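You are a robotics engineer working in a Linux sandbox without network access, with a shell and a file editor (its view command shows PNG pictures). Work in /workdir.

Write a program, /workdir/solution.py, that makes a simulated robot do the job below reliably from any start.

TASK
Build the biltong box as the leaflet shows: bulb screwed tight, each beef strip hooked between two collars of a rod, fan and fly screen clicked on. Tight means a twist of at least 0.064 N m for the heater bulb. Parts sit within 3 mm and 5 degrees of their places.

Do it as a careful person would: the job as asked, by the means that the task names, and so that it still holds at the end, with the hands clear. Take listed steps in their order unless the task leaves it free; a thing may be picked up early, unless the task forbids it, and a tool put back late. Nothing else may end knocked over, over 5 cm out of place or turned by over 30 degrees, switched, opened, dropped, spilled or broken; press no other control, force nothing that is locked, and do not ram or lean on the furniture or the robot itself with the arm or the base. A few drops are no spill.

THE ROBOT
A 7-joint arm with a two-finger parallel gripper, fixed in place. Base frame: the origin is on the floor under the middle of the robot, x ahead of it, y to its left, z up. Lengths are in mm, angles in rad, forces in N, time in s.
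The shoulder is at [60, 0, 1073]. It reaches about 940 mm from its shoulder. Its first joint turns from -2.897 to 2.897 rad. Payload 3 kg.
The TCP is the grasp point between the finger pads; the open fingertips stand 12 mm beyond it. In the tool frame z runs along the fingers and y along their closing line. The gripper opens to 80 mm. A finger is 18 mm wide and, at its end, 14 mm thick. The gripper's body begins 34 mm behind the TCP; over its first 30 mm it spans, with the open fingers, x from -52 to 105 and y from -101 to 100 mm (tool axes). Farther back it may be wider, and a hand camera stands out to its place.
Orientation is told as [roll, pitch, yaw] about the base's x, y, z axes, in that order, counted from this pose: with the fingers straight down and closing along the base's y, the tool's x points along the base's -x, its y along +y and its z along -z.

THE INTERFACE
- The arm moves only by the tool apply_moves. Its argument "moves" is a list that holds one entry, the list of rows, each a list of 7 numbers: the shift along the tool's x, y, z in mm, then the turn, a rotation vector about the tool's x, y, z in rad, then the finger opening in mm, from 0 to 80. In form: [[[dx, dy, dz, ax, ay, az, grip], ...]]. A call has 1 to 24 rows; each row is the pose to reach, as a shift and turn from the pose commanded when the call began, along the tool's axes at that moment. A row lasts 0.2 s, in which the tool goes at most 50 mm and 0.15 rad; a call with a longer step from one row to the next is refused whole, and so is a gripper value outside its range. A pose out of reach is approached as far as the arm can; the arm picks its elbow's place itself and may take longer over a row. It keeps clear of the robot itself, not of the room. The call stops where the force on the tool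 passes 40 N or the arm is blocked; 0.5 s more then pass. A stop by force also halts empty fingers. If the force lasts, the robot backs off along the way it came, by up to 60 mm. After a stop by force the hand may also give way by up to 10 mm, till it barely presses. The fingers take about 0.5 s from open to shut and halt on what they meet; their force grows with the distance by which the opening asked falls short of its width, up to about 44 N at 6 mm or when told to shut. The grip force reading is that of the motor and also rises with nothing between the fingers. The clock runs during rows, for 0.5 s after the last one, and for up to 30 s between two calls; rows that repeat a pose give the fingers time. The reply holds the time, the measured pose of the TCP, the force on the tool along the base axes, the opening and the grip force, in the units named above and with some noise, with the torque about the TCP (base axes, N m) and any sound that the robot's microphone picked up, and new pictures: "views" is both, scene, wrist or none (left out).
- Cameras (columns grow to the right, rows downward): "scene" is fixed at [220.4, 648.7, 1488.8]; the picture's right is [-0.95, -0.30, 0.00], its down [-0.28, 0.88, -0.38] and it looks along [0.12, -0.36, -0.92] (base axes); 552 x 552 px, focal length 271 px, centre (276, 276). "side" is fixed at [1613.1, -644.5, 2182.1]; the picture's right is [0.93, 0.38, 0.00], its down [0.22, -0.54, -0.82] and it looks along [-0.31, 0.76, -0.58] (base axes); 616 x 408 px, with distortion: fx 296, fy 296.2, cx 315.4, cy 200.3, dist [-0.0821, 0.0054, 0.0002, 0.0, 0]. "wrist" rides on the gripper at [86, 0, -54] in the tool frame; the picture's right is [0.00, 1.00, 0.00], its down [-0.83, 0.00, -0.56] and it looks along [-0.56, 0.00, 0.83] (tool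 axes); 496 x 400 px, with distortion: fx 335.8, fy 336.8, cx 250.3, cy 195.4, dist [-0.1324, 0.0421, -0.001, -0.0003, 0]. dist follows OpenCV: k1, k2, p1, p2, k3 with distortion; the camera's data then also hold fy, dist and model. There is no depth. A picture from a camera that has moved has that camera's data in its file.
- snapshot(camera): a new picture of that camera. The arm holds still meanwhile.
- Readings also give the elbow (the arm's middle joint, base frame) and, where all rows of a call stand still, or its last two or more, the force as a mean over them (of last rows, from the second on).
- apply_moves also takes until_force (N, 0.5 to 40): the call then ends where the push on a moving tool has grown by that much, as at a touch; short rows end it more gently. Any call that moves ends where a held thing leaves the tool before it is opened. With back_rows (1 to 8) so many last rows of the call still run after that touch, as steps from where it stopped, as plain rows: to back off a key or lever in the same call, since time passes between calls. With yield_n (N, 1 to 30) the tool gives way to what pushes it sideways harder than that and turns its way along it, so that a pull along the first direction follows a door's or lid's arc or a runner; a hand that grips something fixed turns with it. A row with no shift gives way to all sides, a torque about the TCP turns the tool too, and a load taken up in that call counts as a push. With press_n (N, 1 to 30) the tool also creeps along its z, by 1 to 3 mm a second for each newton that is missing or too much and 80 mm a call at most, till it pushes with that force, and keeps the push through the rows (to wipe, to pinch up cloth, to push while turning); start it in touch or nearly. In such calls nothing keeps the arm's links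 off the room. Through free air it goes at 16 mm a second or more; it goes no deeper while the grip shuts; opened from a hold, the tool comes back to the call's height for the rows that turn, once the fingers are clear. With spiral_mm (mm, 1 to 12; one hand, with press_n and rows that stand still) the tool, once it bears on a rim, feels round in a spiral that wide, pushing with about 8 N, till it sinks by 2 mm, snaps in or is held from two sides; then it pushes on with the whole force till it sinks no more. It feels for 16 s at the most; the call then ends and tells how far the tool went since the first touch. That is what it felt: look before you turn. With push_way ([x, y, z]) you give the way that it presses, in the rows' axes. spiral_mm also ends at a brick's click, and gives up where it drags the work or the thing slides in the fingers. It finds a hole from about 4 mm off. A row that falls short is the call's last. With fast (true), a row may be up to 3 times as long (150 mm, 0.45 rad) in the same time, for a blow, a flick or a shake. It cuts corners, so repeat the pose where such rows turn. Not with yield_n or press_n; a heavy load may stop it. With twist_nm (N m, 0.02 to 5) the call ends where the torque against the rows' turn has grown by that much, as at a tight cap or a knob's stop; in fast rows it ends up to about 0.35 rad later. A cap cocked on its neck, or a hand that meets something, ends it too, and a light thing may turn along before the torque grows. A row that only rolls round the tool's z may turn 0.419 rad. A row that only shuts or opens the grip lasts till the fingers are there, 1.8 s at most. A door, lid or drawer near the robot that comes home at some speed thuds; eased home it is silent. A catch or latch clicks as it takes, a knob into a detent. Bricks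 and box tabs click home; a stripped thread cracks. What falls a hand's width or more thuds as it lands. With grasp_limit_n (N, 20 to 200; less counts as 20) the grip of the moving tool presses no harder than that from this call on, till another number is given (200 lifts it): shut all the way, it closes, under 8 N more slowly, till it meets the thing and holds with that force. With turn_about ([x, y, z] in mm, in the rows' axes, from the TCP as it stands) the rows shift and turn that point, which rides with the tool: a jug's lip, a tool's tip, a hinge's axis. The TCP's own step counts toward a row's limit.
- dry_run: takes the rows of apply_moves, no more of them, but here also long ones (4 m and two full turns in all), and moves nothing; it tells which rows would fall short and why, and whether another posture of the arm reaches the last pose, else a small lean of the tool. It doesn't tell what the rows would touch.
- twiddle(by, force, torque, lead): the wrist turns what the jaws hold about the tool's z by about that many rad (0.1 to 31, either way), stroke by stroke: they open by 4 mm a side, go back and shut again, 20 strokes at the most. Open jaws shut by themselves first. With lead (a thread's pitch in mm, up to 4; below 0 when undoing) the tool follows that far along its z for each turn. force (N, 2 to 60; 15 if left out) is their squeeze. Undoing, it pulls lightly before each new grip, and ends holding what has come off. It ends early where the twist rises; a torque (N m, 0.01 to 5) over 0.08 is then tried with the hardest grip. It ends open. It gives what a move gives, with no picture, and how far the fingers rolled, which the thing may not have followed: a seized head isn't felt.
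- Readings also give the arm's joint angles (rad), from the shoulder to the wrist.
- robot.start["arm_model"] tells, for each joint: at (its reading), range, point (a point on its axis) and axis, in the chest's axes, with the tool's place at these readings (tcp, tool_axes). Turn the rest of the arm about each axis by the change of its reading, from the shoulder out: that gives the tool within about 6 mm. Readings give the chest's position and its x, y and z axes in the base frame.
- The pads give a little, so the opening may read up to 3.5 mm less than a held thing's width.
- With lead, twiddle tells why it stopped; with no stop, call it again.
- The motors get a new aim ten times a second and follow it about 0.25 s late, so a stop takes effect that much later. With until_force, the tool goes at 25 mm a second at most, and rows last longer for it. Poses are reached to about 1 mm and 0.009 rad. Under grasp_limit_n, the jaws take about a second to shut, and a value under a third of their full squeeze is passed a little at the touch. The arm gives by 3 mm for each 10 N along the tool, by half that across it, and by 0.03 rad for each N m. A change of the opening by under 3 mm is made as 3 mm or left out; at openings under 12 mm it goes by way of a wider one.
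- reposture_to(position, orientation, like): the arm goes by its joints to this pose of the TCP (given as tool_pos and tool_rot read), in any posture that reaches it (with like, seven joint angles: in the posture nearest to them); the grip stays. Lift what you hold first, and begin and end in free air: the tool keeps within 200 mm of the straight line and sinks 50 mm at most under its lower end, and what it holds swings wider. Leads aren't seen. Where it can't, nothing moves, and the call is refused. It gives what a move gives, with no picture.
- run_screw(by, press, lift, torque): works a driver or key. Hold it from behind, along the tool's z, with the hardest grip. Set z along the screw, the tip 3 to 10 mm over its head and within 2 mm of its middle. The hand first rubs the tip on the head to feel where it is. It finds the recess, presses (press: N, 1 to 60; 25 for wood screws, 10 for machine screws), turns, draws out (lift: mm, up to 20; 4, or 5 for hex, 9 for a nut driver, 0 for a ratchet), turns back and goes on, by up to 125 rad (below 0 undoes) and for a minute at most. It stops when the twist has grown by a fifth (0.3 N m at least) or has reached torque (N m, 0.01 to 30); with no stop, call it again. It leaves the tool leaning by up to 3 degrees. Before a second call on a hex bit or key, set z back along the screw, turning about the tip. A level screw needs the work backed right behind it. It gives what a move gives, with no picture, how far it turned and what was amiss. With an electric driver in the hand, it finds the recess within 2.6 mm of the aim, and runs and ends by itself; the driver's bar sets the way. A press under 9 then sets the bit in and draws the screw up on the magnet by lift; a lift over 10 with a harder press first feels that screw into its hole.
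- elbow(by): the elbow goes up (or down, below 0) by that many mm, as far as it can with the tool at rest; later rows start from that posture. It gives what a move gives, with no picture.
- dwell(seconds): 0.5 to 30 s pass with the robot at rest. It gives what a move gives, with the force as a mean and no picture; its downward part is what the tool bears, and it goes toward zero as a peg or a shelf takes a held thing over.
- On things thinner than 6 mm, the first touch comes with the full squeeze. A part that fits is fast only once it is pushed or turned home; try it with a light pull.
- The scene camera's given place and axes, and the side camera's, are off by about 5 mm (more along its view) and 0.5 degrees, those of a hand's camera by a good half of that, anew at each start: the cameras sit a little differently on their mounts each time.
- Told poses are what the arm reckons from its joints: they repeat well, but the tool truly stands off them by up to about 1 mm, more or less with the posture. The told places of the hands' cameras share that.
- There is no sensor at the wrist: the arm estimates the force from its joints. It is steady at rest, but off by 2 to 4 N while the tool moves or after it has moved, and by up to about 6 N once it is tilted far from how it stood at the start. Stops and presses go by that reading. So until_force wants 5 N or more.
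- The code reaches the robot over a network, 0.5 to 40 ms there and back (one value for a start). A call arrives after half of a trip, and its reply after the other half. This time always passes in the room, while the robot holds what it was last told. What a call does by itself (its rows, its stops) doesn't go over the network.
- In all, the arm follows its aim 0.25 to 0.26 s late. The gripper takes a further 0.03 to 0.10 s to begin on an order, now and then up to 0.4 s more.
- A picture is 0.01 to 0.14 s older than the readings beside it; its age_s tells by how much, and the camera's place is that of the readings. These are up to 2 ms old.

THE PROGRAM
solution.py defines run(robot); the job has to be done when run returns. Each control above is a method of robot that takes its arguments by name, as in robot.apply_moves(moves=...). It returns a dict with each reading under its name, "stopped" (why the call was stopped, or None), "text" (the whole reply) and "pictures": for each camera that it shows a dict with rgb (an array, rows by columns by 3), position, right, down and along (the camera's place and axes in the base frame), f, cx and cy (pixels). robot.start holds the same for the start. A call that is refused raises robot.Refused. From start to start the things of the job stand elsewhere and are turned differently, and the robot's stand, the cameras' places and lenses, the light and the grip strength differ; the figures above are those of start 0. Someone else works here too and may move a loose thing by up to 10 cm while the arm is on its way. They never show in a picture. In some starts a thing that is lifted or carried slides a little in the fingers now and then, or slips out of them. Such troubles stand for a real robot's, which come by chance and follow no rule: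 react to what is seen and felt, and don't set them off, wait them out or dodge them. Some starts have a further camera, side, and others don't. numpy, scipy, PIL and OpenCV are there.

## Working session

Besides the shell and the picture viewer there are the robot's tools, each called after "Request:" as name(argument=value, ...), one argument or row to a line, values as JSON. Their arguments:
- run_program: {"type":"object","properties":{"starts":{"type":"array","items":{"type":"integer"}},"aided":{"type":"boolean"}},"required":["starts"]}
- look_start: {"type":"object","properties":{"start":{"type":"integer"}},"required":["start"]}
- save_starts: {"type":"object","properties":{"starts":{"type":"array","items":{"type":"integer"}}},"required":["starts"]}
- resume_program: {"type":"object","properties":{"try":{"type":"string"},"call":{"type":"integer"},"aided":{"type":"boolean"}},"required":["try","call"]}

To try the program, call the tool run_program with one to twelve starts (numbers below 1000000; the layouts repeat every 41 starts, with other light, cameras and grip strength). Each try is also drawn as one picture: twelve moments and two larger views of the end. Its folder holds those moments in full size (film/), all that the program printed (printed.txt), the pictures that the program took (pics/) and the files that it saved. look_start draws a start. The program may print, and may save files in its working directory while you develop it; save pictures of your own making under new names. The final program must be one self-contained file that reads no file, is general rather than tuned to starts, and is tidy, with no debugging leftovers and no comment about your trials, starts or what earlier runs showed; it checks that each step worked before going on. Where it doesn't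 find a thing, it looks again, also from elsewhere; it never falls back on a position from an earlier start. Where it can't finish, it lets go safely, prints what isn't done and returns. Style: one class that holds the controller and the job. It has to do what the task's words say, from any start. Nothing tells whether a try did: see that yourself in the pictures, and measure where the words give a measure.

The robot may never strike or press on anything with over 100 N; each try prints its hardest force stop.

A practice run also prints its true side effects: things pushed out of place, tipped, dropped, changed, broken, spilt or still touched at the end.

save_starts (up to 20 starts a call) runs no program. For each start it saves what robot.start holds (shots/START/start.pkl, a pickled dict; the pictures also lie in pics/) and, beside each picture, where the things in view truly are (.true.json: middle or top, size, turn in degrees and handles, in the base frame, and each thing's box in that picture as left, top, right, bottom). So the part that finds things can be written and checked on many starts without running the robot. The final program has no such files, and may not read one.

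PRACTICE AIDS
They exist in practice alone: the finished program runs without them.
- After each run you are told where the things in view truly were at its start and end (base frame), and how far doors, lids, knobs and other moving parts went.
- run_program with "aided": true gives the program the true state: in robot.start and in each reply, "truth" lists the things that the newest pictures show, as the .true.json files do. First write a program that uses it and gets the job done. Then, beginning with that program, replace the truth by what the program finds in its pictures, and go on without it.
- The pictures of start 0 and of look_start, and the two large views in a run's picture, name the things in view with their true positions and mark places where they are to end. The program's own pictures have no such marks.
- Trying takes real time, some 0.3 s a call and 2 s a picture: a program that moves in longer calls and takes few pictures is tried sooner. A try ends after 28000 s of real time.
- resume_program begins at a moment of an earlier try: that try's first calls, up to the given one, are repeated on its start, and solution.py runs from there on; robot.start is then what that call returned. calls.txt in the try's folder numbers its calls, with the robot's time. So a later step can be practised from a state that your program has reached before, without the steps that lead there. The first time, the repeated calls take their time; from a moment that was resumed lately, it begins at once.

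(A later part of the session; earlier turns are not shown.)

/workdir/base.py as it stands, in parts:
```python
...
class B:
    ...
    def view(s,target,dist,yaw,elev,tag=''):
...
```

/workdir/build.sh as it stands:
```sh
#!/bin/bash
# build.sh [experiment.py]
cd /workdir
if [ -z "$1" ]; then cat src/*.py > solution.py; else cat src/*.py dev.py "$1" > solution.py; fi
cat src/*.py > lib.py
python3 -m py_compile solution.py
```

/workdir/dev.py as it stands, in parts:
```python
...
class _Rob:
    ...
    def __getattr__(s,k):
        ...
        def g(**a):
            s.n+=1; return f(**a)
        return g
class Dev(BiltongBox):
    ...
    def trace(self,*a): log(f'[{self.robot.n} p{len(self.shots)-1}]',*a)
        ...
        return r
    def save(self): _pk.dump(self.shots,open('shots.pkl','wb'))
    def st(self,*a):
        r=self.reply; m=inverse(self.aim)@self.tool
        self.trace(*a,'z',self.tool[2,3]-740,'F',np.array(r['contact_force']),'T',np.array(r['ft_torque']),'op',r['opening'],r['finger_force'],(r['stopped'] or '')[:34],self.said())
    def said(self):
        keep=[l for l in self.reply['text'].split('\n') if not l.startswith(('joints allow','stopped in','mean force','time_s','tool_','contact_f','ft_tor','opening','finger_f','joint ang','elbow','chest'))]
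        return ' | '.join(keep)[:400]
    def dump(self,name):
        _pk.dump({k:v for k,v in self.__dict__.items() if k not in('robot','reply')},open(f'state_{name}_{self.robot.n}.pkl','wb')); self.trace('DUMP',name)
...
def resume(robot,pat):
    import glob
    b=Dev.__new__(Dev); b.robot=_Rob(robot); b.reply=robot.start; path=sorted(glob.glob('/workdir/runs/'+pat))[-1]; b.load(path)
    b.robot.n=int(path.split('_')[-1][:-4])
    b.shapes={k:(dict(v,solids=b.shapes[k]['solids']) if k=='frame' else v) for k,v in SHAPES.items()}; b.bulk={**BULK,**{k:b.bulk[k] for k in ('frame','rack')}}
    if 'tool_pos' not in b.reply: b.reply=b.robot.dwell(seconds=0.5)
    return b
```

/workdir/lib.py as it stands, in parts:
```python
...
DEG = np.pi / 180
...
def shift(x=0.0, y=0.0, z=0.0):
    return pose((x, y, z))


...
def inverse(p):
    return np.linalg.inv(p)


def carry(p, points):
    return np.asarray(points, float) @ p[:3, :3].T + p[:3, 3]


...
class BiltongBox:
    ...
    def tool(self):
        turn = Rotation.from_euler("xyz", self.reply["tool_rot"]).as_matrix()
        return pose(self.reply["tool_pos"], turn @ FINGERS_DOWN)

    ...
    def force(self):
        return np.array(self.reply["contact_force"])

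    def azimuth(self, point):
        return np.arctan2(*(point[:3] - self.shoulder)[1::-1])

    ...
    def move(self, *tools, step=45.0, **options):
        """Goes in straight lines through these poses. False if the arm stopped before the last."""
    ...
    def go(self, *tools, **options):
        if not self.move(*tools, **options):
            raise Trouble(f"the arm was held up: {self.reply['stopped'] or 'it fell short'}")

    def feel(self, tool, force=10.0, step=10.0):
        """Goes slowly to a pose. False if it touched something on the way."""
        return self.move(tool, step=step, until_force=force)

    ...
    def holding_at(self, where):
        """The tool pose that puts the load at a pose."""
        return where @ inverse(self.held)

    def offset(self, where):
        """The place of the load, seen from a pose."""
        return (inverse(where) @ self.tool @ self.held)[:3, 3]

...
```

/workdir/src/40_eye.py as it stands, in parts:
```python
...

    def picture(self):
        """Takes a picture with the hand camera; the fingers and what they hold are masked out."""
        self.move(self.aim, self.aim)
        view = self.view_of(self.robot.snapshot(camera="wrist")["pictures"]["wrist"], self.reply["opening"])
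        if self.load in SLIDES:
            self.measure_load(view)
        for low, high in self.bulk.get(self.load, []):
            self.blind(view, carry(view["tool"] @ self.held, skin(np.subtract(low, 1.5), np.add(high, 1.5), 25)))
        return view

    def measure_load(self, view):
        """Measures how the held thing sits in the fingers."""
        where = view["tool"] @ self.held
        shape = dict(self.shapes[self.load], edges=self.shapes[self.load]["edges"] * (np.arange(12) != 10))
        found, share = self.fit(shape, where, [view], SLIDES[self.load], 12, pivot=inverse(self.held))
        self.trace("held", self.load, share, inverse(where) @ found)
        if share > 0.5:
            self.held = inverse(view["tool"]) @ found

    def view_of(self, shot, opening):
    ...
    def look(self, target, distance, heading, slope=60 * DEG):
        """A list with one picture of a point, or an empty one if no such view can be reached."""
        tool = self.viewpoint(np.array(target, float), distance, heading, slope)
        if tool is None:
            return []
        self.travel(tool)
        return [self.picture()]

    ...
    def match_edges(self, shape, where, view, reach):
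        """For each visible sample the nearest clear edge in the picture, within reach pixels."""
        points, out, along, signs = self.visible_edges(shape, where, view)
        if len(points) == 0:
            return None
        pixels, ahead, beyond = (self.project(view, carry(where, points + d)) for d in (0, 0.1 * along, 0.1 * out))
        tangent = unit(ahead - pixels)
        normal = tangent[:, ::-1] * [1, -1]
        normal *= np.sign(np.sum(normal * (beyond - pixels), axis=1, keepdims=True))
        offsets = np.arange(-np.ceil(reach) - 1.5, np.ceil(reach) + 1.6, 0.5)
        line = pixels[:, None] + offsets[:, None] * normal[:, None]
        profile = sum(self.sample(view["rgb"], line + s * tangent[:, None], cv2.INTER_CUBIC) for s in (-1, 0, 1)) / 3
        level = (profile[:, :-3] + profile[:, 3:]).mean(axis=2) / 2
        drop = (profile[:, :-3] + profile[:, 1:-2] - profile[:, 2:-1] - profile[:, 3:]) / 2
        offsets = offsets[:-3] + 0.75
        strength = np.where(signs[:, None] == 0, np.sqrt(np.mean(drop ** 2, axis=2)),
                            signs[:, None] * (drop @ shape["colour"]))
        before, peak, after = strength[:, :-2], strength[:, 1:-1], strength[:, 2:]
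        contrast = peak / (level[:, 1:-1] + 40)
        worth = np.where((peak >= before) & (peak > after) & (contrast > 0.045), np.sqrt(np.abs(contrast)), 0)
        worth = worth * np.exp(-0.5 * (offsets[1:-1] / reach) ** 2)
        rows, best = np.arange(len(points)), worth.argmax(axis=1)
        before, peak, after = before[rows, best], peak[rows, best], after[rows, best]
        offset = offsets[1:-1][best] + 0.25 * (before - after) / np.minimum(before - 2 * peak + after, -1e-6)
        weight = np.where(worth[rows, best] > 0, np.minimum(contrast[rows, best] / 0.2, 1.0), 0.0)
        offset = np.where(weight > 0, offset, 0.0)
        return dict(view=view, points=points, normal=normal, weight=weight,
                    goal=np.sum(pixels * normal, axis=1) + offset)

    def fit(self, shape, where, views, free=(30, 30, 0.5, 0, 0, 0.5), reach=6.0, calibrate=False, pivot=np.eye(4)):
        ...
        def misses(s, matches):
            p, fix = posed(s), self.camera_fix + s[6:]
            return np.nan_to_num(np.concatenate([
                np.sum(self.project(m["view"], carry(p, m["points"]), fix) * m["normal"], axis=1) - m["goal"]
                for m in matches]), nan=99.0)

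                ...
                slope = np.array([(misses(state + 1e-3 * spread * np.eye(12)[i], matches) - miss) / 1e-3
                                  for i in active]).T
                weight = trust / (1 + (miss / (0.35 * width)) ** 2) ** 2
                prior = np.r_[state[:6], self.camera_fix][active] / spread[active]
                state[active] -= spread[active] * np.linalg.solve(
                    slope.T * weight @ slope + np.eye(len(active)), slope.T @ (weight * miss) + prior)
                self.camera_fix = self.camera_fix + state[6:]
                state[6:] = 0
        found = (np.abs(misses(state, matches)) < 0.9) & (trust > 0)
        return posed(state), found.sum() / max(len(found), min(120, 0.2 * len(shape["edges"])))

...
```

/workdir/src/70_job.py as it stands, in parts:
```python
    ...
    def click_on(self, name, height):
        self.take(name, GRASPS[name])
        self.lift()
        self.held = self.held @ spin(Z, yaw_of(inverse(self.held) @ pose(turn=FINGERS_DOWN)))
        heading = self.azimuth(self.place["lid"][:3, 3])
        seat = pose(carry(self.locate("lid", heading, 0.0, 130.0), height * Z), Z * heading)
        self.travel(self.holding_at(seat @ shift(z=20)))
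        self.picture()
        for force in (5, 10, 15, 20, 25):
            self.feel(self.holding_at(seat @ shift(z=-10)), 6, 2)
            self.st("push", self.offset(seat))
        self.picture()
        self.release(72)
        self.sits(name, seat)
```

Request:
resume_program(
  try="runs/026_start9",
  call=275,
  aided=true,
)

```text
start 9: the program ran to its end; ended at 979 s after 260 calls; force stops 0; side effects: none; picture: runs/027_start9/film.png
truly, at the start (base frame, mm): biltong box frame middle [490.0, 347.0, 852.0], turned -51.0 degrees; drip plate middle [626.0, 209.0, 749.0], turned 47.0 degrees; notched end panel middle [340.0, 519.0, 852.0], turned -15.0 degrees; notched end panel middle [350.0, 558.0, 852.0], turned -15.0 degrees; clear front panel middle [361.0, 596.0, 852.0], turned -15.0 degrees; white back panel middle [372.0, 635.0, 852.0], turned -15.0 degrees; hanging rod middle [313.0, 217.0, 758.0], turned -28.0 degrees; hanging rod middle [330.0, 248.0, 758.0], turned -28.0 degrees; hanging rod middle [347.0, 280.0, 758.0], turned -28.0 degrees; hooked beef strip middle [656.0, 48.0, 828.0], turned 50.0 degrees; hooked beef strip middle [679.0, 76.0, 828.0], turned 50.0 degrees; hooked beef strip middle [703.0, 104.0, 828.0], turned 50.0 degrees; hooked beef strip middle [727.0, 133.0, 828.0], turned 50.0 degrees; hooked beef strip middle [750.0, 161.0, 828.0], turned 50.0 degrees; hooked beef strip middle [774.0, 190.0, 828.0], turned 50.0 degrees; biltong box lid middle [161.0, 476.0, 754.0], turned -44.0 degrees
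truly, at the end (base frame, mm): biltong box frame middle [490.0, 347.0, 852.0], turned -51.0 degrees; drip plate middle [491.0, 348.0, 823.0], turned 129.0 degrees; notched end panel middle [553.0, 271.0, 864.0], turned 39.0 degrees; notched end panel middle [429.0, 425.0, 864.0], turned 39.0 degrees; clear front panel middle [438.0, 304.0, 864.0], turned -51.0 degrees; hanging rod middle [463.0, 325.0, 932.0], turned -51.0 degrees; hooked beef strip middle [464.0, 380.0, 895.0], turned 129.0 degrees; hooked beef strip middle [436.0, 358.0, 895.0], turned 129.0 degrees; biltong box lid middle [492.0, 349.0, 971.0], turned -51.0 degrees; small round fan middle [492.0, 349.0, 990.0], turned 28.0 degrees; teal fly screen middle [566.0, -26.0, 746.0], turned -30.0 degrees; bulb stand middle [493.0, 130.0, 748.0], turned -42.0 degrees; hook stand middle [714.0, 119.0, 806.0], turned 50.0 degrees; rod rest middle [315.0, 221.0, 750.0], turned -28.0 degrees
TROUBLE the screen could not be picked up time_s: 978.8
tool_pos: [503.2, -23.6, 1063.4]
tool_rot: [-0.002, 0.282, -0.052]
contact_force: [-1.
```

```bash
cd /workdir; ./L 1 250 | grep -v "held hook\|chose hook" | cut -c1-170
```

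```text
/workdir/runs/027_start9
[281 p1] hook 0.73 [655.54  47.37 739.89] yaw 51.03 z [-0.0045, 0.0001, 1.0]
[290 p2] frame 0.7 [490.48 346.85 740.07] yaw -51.06 z [0.0, 0.0, 1.0]
[301 p3] sits hook 0.51 [ 0.01 -0.27 -0.51] yaw -0.12 z [-0.0017, 0.0076, 1.0]
[307 p5] hook 0.88 [679.12  75.59 739.86] yaw 51.48 z [-0.0043, 0.0001, 1.0]
[316 p6] frame 0.68 [490.3  346.72 740.07] yaw -50.95 z [0.0, 0.0, 1.0]
[327 p7] sits hook 0.69 [ 0.15 -1.19 -0.23] yaw -0.10 z [-0.0037, 0.0055, 1.0]
[333 p9] hook 0.88 [702.39 104.42 739.78] yaw 51.16 z [-0.003, -0.0016, 1.0]
[342 p10] frame 0.71 [490.48 346.85 740.07] yaw -51.08 z [0.0, 0.0, 1.0]
[353 p11] sits hook 0.69 [-0.08  0.1   0.16] yaw -0.01 z [-0.0003, 0.0047, 1.0]
[359 p13] hook 0.86 [726.12 132.97 739.86] yaw 51.11 z [-0.003, -0.0014, 1.0]
[368 p14] frame 0.72 [490.4  346.89 740.07] yaw -51.09 z [0.0, 0.0, 1.0]
[379 p15] sits hook 0.76 [-0.49  0.26 -0.13] yaw 0.15 z [-0.0, 0.0048, 1.0]
[385 p17] hook 0.81 [749.31 161.25 739.9 ] yaw 51.28 z [-0.0014, 0.0004, 1.0]
[394 p18] frame 0.71 [490.43 346.81 740.07] yaw -51.08 z [0.0, 0.0, 1.0]
[405 p19] sits hook 0.67 [ 0.2  -0.12 -0.95] yaw -0.07 z [0.0025, 0.0046, 1.0]
[411 p21] hook 0.85 [772.9  190.05 739.87] yaw 50.93 z [-0.0002, -0.0032, 1.0]
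[420 p22] frame 0.68 [490.54 346.86 740.07] yaw -51.08 z [0.0, 0.0, 1.0]
[431 p23] sits hook 0.76 [ 0.66 -0.75 -1.27] yaw -0.09 z [0.0025, 0.0093, 1.0]
[431 p23] DUMP strips
[437 p25] clear 0.87 [360.96 598.15 740.  ] yaw -15.70 z [-0.0053, -0.0187, 0.9998]
[437 p25] chose clear 4.42 [  0.   0. 203.] yaw 180.00 z [0.0, 0.0, -1.0]
[442 p25] drawn z 453.3 F [-0.2 -0.2 -2.6] T [ 0.03 -0.23 -0.2 ] op 3.8 30.6  
[445 p26] frame 0.7 [491.12 347.27 740.07] yaw -51.18 z [0.0, 0.0, 1.0]
[448 p26] down [-0.48 -0.03 11.63] z 226.7 F [ 0.7  1.4 -1.1] T [-0.3   0.09  0.07] op 3.8 31.2  
[449 p26] bottom [-0.72  0.16 -0.17] z 214.9 F [-1.   1.3  1.5] T [-0.39 -0.09  0.01] op 3.8 31.0 stopped in row 9: the force on the 
[454 p27] sits clear 0.75 [ 0.   -0.   -0.41] yaw -0.09 z [-0.0008, 0.0, 1.0]
[454 p27] DUMP clear
[457 p28] frame 0.67 [490.21 347.39 740.07] yaw -51.12 z [0.0, 0.0, 1.0]
[457 p28] chose lid 0.84 [ 0.   0.  31.5] yaw 120.00 z [0.0, 0.0, -1.0]
[460 p29] lid 0.75 [159.83 475.22 740.  ] yaw 135.57 z [0.0, 0.0, 1.0]
[467 p30] held lid 0.47 [ 0.3  -0.5  -0.54] yaw 0.04 z [-0.0126, 0.0219, 0.9997]
[469 p30] seat 0 [ 0.29 -0.08  0.73] z 248.0 F [-0.4  0.   0.9] T [-0.03 -0.07  0.05] op 56.7 30.4 stopped in row 6: the force on the 
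[474 p31] sits lid 0.69 [ 0.63 -0.04 -0.23] yaw 0.26 z [-0.0023, 0.0011, 1.0]
[474 p31] DUMP lid
[474 p31] chose fan 1.32 [ 0.  0. 25.] yaw 135.00 z [0.0, 0.0, -1.0]
[477 p32] fan 0.82 [523.35  44.87 740.  ] yaw 0.00 z [0.0, 0.0, 1.0]
[484 p33] held fan 0.62 [-2.21 -0.17  2.11] yaw -0.00 z [-0.0251, 0.0001, 0.9997]
[484 p33] lid 0.64 [489.92 348.13 956.07] yaw 129.08 z [0.0, 0.0, 1.0]
[487 p34] held fan 0.64 [-0.11 -0.09  0.14] yaw 0.00 z [-0.0011, 0.0003, 1.0]
[488 p34] push [0.07 0.47 4.14] z 260.4 F [-0.6 -0.6  0.7] T [-0.01 -0.19 -0.06] op 46.4 30.7 stopped in row 11: the force on th 
[489 p34] push [0.07 0.47 4.04] z 260.3 F [-1.6 -1.1  1.7] T [-0.03 -0.26 -0.01] op 46.4 31.3 stopped in row 3: the force on the 
[490 p34] push [0.1  0.19 4.04] z 260.3 F [-0.7  0.5  1.8] T [-0.21 -0.1   0.06] op 46.4 31.6 stopped in row 3: the force on the 
[491 p34] push [0.16 0.27 4.04] z 260.3 F [-0.5  0.2  2.6] T [-0.32 -0.05  0.  ] op 46.4 31.1 stopped in row 3: the force on the 
[492 p34] push [ 0.05 -0.03  4.04] z 260.3 F [-0.4 -0.5  2.5] T [-0.19 -0.22 -0.05] op 46.4 30.9 stopped in row 3: the force on the 
[494 p35] held fan 0.34 [ 0.65  0.03 -0.15] yaw -0.00 z [-0.0109, 0.0001, 0.9999]
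[499 p36] sits fan 0.63 [ 1.57 -0.35  1.53] yaw 0.11 z [0.0024, -0.0014, 1.0]
[499 p36] DUMP fan
[499 p36] chose screen 0.08 [ 0.  0. 14.] yaw 180.00 z [0.0, 0.0, -1.0]
[502 p37] screen 0.59 [564.27 -26.3  740.  ] yaw 0.00 z [0.0, 0.0, 1.0]
[505 p38] screen 0.87 [564.88 -26.8  740.  ] yaw 0.00 z [0.0, 0.0, 1.0]
[505 p38] screen 0.3 [558.46 -26.11 740.  ] yaw 0.00 z [0.0, 0.0, 1.0]
[505 p38] screen 0.13 [562.32 -13.58 740.  ] yaw 0.00 z [0.0, 0.0, 1.0]
[505 p38] screen 0.27 [576.91 -27.   740.  ] yaw 0.00 z [0.0, 0.0, 1.0]
[505 p38] chose screen 0.08 [ 0.  0. 14.] yaw 180.00 z [0.0, 0.0, -1.0]
[508 p39] screen 0.57 [564.43 -26.29 740.  ] yaw 0.00 z [0.0, 0.0, 1.0]
[511 p40] screen 0.86 [565.13 -26.84 740.  ] yaw 0.00 z [0.0, 0.0, 1.0]
[511 p40] screen 0.27 [556.62 -25.54 740.  ] yaw 0.00 z [0.0, 0.0, 1.0]
[511 p40] screen 0.15 [570.92 -14.46 740.  ] yaw 0.00 z [0.0, 0.0, 1.0]
[511 p40] screen 0.18 [557.86 -40.27 740.  ] yaw 0.00 z [0.0, 0.0, 1.0]
[511 p40] chose screen 0.08 [ 0.  0. 14.] yaw 180.00 z [0.0, 0.0, -1.0]
[514 p41] screen 0.56 [564.45 -26.39 740.  ] yaw 0.00 z [0.0, 0.0, 1.0]
[517 p42] screen 0.91 [565.12 -26.43 740.  ] yaw 0.00 z [0.0, 0.0, 1.0]
[517 p42] screen 0.2 [571.34 -11.48 740.  ] yaw 0.00 z [0.0, 0.0, 1.0]
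[517 p42] screen 0.17 [556.23 -37.71 740.  ] yaw 0.00 z [0.0, 0.0, 1.0]
[517 p42] screen 0.93 [565.21 -26.17 740.  ] yaw 0.00 z [0.0, 0.0, 1.0]
[517 p42] chose screen 0.08 [ 0.  0. 14.] yaw 180.00 z [0.0, 0.0, -1.0]
[520 p43] screen 0.57 [564.46 -26.27 740.  ] yaw 0.00 z [0.0, 0.0, 1.0]
[523 p44] screen 0.89 [565.   -26.88 740.  ] yaw 0.00 z [0.0, 0.0, 1.0]
[523 p44] screen 0.18 [568.71 -13.58 740.  ] yaw 0.00 z [0.0, 0.0, 1.0]
[523 p44] screen 0.14 [557.44 -39.09 740.  ] yaw 0.00 z [0.0, 0.0, 1.0]
[523 p44] screen 0.2 [577.28 -27.   740.  ] yaw 0.00 z [0.0, 0.0, 1.0]
[523 p44] chose screen 0.08 [ 0.  0. 14.] yaw 180.00 z [0.0, 0.0, -1.0]
[526 p45] screen 0.6 [564.33 -26.27 740.  ] yaw 0.00 z [0.0, 0.0, 1.0]
[529 p46] screen 0.91 [565.36 -26.48 740.  ] yaw 0.00 z [0.0, 0.0, 1.0]
[529 p46] screen 0.29 [555.78 -25.11 740.  ] yaw 0.00 z [0.0, 0.0, 1.0]
[529 p46] screen 0.17 [567.35 -16.74 740.  ] yaw 0.00 z [0.0, 0.0, 1.0]
[529 p46] screen 0.19 [564.09 -37.4  740.  ] yaw 0.00 z [0.0, 0.0, 1.0]
[529 p46] chose screen 0.08 [ 0.  0. 14.] yaw 180.00 z [0.0, 0.0, -1.0]
[532 p47] screen 0.61 [564.41 -26.29 740.  ] yaw 0.00 z [0.0, 0.0, 1.0]
[535 p48] screen 0.89 [565.55 -26.57 740.  ] yaw 0.00 z [0.0, 0.0, 1.0]
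[535 p48] screen 0.17 [570.   -12.11 740.  ] yaw 0.00 z [0.0, 0.0, 1.0]
[535 p48] screen 0.23 [574.05 -26.07 740.  ] yaw 0.00 z [0.0, 0.0, 1.0]
[535 p48] screen 0.19 [554.57 -37.72 740.  ] yaw 0.00 z [0.0, 0.0, 1.0]
```

```bash
cd /workdir; python3 - <<'E'
s=open('src/40_eye.py').read()
s=s.replace('''        return dict(view=view, points=points, normal=normal, weight=weight,
''','''        scale = view["focal"][0] / np.linalg.norm(carry(where, points) - view["told"][:3, 3], axis=1)
        return dict(view=view, points=points, normal=normal, weight=weight, slack=np.maximum(0.9, 0.7 * scale),
''')
s=s.replace('''        found = (np.abs(misses(state, matches)) < 0.9) & (trust > 0)''','''        found = (np.abs(misses(state, matches)) < np.concatenate([m["slack"] for m in matches])) & (trust > 0)''')
s=s.replace('''        if share > 0.5:
            self.held = inverse(view["tool"]) @ found
''','')
open('src/40_eye.py','w').write(s)
s=open('src/70_job.py').read()
s=s.replace('''        for force in (5, 10, 15, 20, 25):
            self.feel(self.holding_at(seat @ shift(z=-10)), 6, 2)
            self.st("push", self.offset(seat))
''','''        self.feel(self.holding_at(seat @ shift(z=-10)), 6, 2)
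        self.st("touch", self.offset(seat))
        for k in range(10):
            self.move(shift(z=-1.2) @ self.aim, self.aim)  if 0 else self.move(*[shift(z=-1.2) @ self.aim] * 3)
            self.st("push", self.offset(seat))
            if self.force[2] > 30: break
        self.go(self.tool)
''')
open('src/70_job.py','w').write(s)
s=open('dev.py').read()
s=s.replace("    def save(self)","""    def picture(self):
        v=super().picture()
        if self.load:
            key=dict(end='end panel',white='white back',clear='clear front',hook='beef',plate='drip',lid='box lid',bulb='heater bulb',rod='hanging rod',fan='round fan',screen='fly screen')[self.load]
            mid=dict(end=112,white=112,clear=112,hook=88,plate=9.5,lid=14,bulb=26,rod=17.6,fan=14.7,screen=6.5)[self.load]
            exp=carry(self.tool@self.held,mid*Z); T=[np.array(t['centre'])-exp for t in self.robot.last.get('truth',[]) if key in t['name']]
            if T: self.trace('TRUE',self.load,min(T,key=np.linalg.norm)@self.tool[:3,:3])
        return v
    def note_reply(self):
        if 'sound' in self.reply['text'] or 'heard' in self.reply['text'] or (self.reply['stopped'] and 'changed by' not in self.reply['stopped']): self.trace('NOTE',self.reply['stopped'],self.said())
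    def save(self)""").replace("s.n+=1; return f(**a)","s.n+=1; s.last=f(**a); return s.last")
open('dev.py','w').write(s)
E
cat > exp.py <<'E'
def run(robot):
    b=resume(robot,'027*/state_lid*')
    try:
        b.click_on('fan',18); b.dump('fan')
        b.click_on('screen',37)
        b.look(carry(b.place['lid'],30*Z),160,b.azimuth(b.place['lid'][:3,3]),35*DEG)
    except Trouble as e: print('TROUBLE',e,b.reply['text'][:100],b.said())
    finally: b.save()
E
./build.sh exp.py
```

```text
(no output)
```

Request:
resume_program(
  try="runs/027_start9",
  call=474,
  aided=true,
)

```text
start 9: the program ran to its end; ended at 1010 s after 85 calls; force stops 0; side effects: none; picture: runs/028_start9/film.png
truly, at the start (base frame, mm): biltong box frame middle [490.0, 347.0, 852.0], turned -51.0 degrees; drip plate middle [626.0, 209.0, 749.0], turned 47.0 degrees; notched end panel middle [340.0, 519.0, 852.0], turned -15.0 degrees; notched end panel middle [350.0, 558.0, 852.0], turned -15.0 degrees; clear front panel middle [361.0, 596.0, 852.0], turned -15.0 degrees; white back panel middle [372.0, 635.0, 852.0], turned -15.0 degrees; hanging rod middle [313.0, 217.0, 758.0], turned -28.0 degrees; hanging rod middle [330.0, 248.0, 758.0], turned -28.0 degrees; hanging rod middle [347.0, 280.0, 758.0], turned -28.0 degrees; hooked beef strip middle [656.0, 48.0, 828.0], turned 50.0 degrees; hooked beef strip middle [679.0, 76.0, 828.0], turned 50.0 degrees; hooked beef strip middle [703.0, 104.0, 828.0], turned 50.0 degrees; hooked beef strip middle [727.0, 133.0, 828.0], turned 50.0 degrees; hooked beef strip middle [750.0, 161.0, 828.0], turned 50.0 degrees; hooked beef strip middle [774.0, 190.0, 828.0], turned 50.0 degrees; biltong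 box lid middle [161.0, 476.0, 754.0], turned -44.0 degrees
truly, at the end (base frame, mm): biltong box frame middle [490.0, 347.0, 852.0], turned -51.0 degrees; drip plate middle [491.0, 348.0, 823.0], turned 129.0 degrees; notched end panel middle [553.0, 271.0, 864.0], turned 39.0 degrees; notched end panel middle [429.0, 425.0, 864.0], turned 39.0 degrees; clear front panel middle [438.0, 304.0, 864.0], turned -51.0 degrees; hanging rod middle [463.0, 325.0, 932.0], turned -51.0 degrees; hooked beef strip middle [464.0, 380.0, 895.0], turned 129.0 degrees; hooked beef strip middle [490.0, 292.0, 895.0], turned 129.0 degrees; hooked beef strip middle [436.0, 358.0, 895.0], turned 129.0 degrees; biltong box lid middle [491.0, 348.0, 971.0], turned -51.0 degrees; small round fan middle [491.0, 348.0, 989.0], turned 28.0 degrees; teal fly screen middle [491.0, 348.0, 1000.0], turned 10.0 degrees; rod rest middle [315.0, 221.0, 750.0], turned -28.0 degrees; bulb stand middle [493.0, 130.0, 748.0], turned -42.0 degrees; panel rack middle [356.0, 579.0, 761.0], turned -16.0 degrees; biltong box leaflet middle [790.0, 438.0, 873.0], turned -42.0 degrees
```

```bash
cd /workdir; ./L 1 250 | cut -c1-190 | head -60
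```

```text
/workdir/runs/028_start9
[474 p-1] chose fan 1.32 [ 0.  0. 25.] yaw 135.00 z [0.0, 0.0, -1.0]
[477 p0] fan 0.82 [523.38  44.64 740.  ] yaw 0.00 z [0.0, 0.0, 1.0]
[484 p1] held fan 0.79 [-2.19 -0.06  2.07] yaw -0.00 z [-0.0223, 0.0, 0.9998]
[484 p1] lid 0.76 [489.96 348.14 956.07] yaw 129.13 z [0.0, 0.0, 1.0]
[487 p2] held fan 0.83 [-2.25 -0.07  2.09] yaw -0.00 z [-0.022, 0.0, 0.9998]
[488 p2] touch [ 0.33 -0.66  1.43] z 260.9 F [-1.4  0.1  2.6] T [-0.07 -0.23  0.02] op 46.4 30.7 stopped in row 12: the force on th 
[489 p2] push [ 0.47 -0.65  1.43] z 260.9 F [-1.3  0.2  4.2] T [-0.08 -0.22  0.04] op 46.4 30.9  
[490 p2] push [ 0.76 -0.62  1.33] z 260.8 F [-1.6  0.1  6.6] T [-0.07 -0.2   0.04] op 46.4 31.1  
[491 p2] push [ 0.67 -0.32  1.33] z 260.8 F [-0.9 -0.1  8.7] T [-0.08 -0.19  0.06] op 46.4 30.9  
[492 p2] push [0.83 0.02 1.33] z 260.8 F [-1.4  0.5 13.2] T [-0.11 -0.18  0.  ] op 46.4 30.5  
[493 p2] NOTE None heard: snap
[493 p2] push [ 0.65 -0.22  0.03] z 259.5 F [-4.6 -3.  14.6] T [-0.14 -0.04  0.07] op 46.4 31.3  heard: snap
[494 p2] push [ 0.65 -0.22  0.03] z 259.5 F [-4.8 -3.6 16.8] T [-0.14  0.01  0.06] op 46.4 31.5  
[495 p2] push [ 0.65 -0.22  0.03] z 259.5 F [-5.4 -4.2 19.4] T [-0.15  0.    0.05] op 46.4 31.5  
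[496 p2] push [ 0.65 -0.22  0.03] z 259.5 F [-6.  -4.7 22. ] T [-0.17  0.03  0.06] op 46.4 30.5  
[497 p2] push [ 0.65 -0.22  0.03] z 259.5 F [-7.  -5.9 27.1] T [-0.14  0.07  0.06] op 46.4 31.3  
[498 p2] push [ 0.7  -0.22  0.03] z 259.5 F [-7.2 -4.  28.8] T [-0.2   0.07  0.03] op 46.4 31.3  
[501 p3] held fan 0.48 [-1.17 -0.05  1.65] yaw -0.00 z [-0.0286, -0.0, 0.9996]
[506 p4] sits fan 0.76 [-0.44 -0.65  0.78] yaw 0.24 z [0.0054, -0.0035, 1.0]
[506 p4] DUMP fan
[506 p4] chose screen 0.08 [ 0.  0. 14.] yaw 180.00 z [0.0, 0.0, -1.0]
[509 p5] screen 0.65 [564.49 -26.43 740.  ] yaw 0.00 z [0.0, 0.0, 1.0]
[512 p6] screen 0.91 [565.26 -26.73 740.  ] yaw 0.00 z [0.0, 0.0, 1.0]
[512 p6] screen 0.26 [555.66 -25.36 740.  ] yaw 0.00 z [0.0, 0.0, 1.0]
[512 p6] screen 0.17 [569.73 -14.01 740.  ] yaw 0.00 z [0.0, 0.0, 1.0]
[512 p6] screen 0.25 [577.29 -27.08 740.  ] yaw 0.00 z [0.0, 0.0, 1.0]
[512 p6] chose screen 0.08 [ 0.  0. 14.] yaw 180.00 z [0.0, 0.0, -1.0]
[515 p7] screen 0.61 [564.58 -26.27 740.  ] yaw 0.00 z [0.0, 0.0, 1.0]
[518 p8] screen 0.9 [565.1  -26.62 740.  ] yaw 0.00 z [0.0, 0.0, 1.0]
[518 p8] screen 0.23 [577.69 -26.29 740.  ] yaw 0.00 z [0.0, 0.0, 1.0]
[518 p8] screen 0.2 [564.83 -16.55 740.  ] yaw 0.00 z [0.0, 0.0, 1.0]
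[518 p8] screen 0.13 [550.38 -22.82 740.  ] yaw 0.00 z [0.0, 0.0, 1.0]
[518 p8] chose screen 0.08 [ 0.  0. 14.] yaw 180.00 z [0.0, 0.0, -1.0]
[521 p9] screen 0.65 [564.44 -26.45 740.  ] yaw 0.00 z [0.0, 0.0, 1.0]
[524 p10] screen 0.91 [565.14 -26.97 740.  ] yaw 0.00 z [0.0, 0.0, 1.0]
[524 p10] screen 0.31 [576.52 -27.27 740.  ] yaw 0.00 z [0.0, 0.0, 1.0]
[524 p10] screen 0.15 [572.18 -13.34 740.  ] yaw 0.00 z [0.0, 0.0, 1.0]
[524 p10] screen 0.23 [549.39 -29.42 740.  ] yaw 0.00 z [0.0, 0.0, 1.0]
[524 p10] chose screen 0.08 [ 0.  0. 14.] yaw 180.00 z [0.0, 0.0, -1.0]
[527 p11] screen 0.69 [564.34 -26.36 740.  ] yaw 0.00 z [0.0, 0.0, 1.0]
[534 p12] held screen 0.83 [-0.84  0.07 -0.01] yaw -0.00 z [0.0161, -0.0001, 0.9999]
[534 p12] lid 0.71 [489.82 347.29 956.07] yaw 129.05 z [0.0, 0.0, 1.0]
[537 p13] held screen 0.83 [-1.06  0.06  0.13] yaw -0.00 z [0.017, -0.0005, 0.9999]
[538 p13] touch [0.44 0.12 2.13] z 269.2 F [-0.6 -0.5  2. ] T [ 0.05 -0.22 -0.06] op 54.2 31.4 stopped in row 12: the force on th 
[539 p13] push [0.46 0.12 2.03] z 269.1 F [-0.8 -0.6  4.1] T [ 0.03 -0.18 -0.04] op 54.2 31.1  
[540 p13] push [ 0.42 -0.24  2.03] z 269.1 F [-1.   0.   6.2] T [ 0.02 -0.18 -0.05] op 54.2 30.8  
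[541 p13] push [ 0.77 -0.13  1.93] z 269.0 F [-2.  -1.1  9. ] T [ 0.01 -0.16 -0.07] op 54.2 31.0  
[542 p13] push [0.82 0.09 1.83] z 268.9 F [-3.9 -2.8 14.3] T [ 0.01 -0.13 -0.05] op 54.2 31.5  
[543 p13] push [ 0.87 -0.06  1.73] z 268.8 F [-4.2 -1.8 16.4] T [ 0.03 -0.16 -0.08] op 54.2 31.4  
[544 p13] NOTE None heard: snap
[544 p13] push [0.42 0.04 1.23] z 268.3 F [-5.4 -2.4 16.8] T [-0.04 -0.08 -0.05] op 54.2 31.0  heard: snap
[545 p13] push [0.47 0.09 1.13] z 268.2 F [-5.6 -4.6 19.4] T [-0.04 -0.08 -0.07] op 54.2 30.8  
[546 p13] push [0.56 0.03 1.13] z 268.2 F [-6.4 -5.4 22.1] T [-0.05 -0.1  -0.06] op 54.2 31.0  
[547 p13] push [0.59 0.06 1.13] z 268.2 F [-6.4 -3.7 23.9] T [-0.04 -0.07 -0.04] op 54.2 30.7  
[548 p13] push [ 0.56 -0.02  0.33] z 267.4 F [-7.  -4.  25.9] T [-0.05 -0.13 -0.06] op 54.2 31.5  
[551 p14] held screen 0.82 [-1.08  0.02  0.67] yaw -0.00 z [0.0205, -0.0001, 0.9998]
[556 p15] sits screen 0.92 [-1.36 -0.14  3.72] yaw -0.07 z [-0.0006, 0.0004, 1.0]
```

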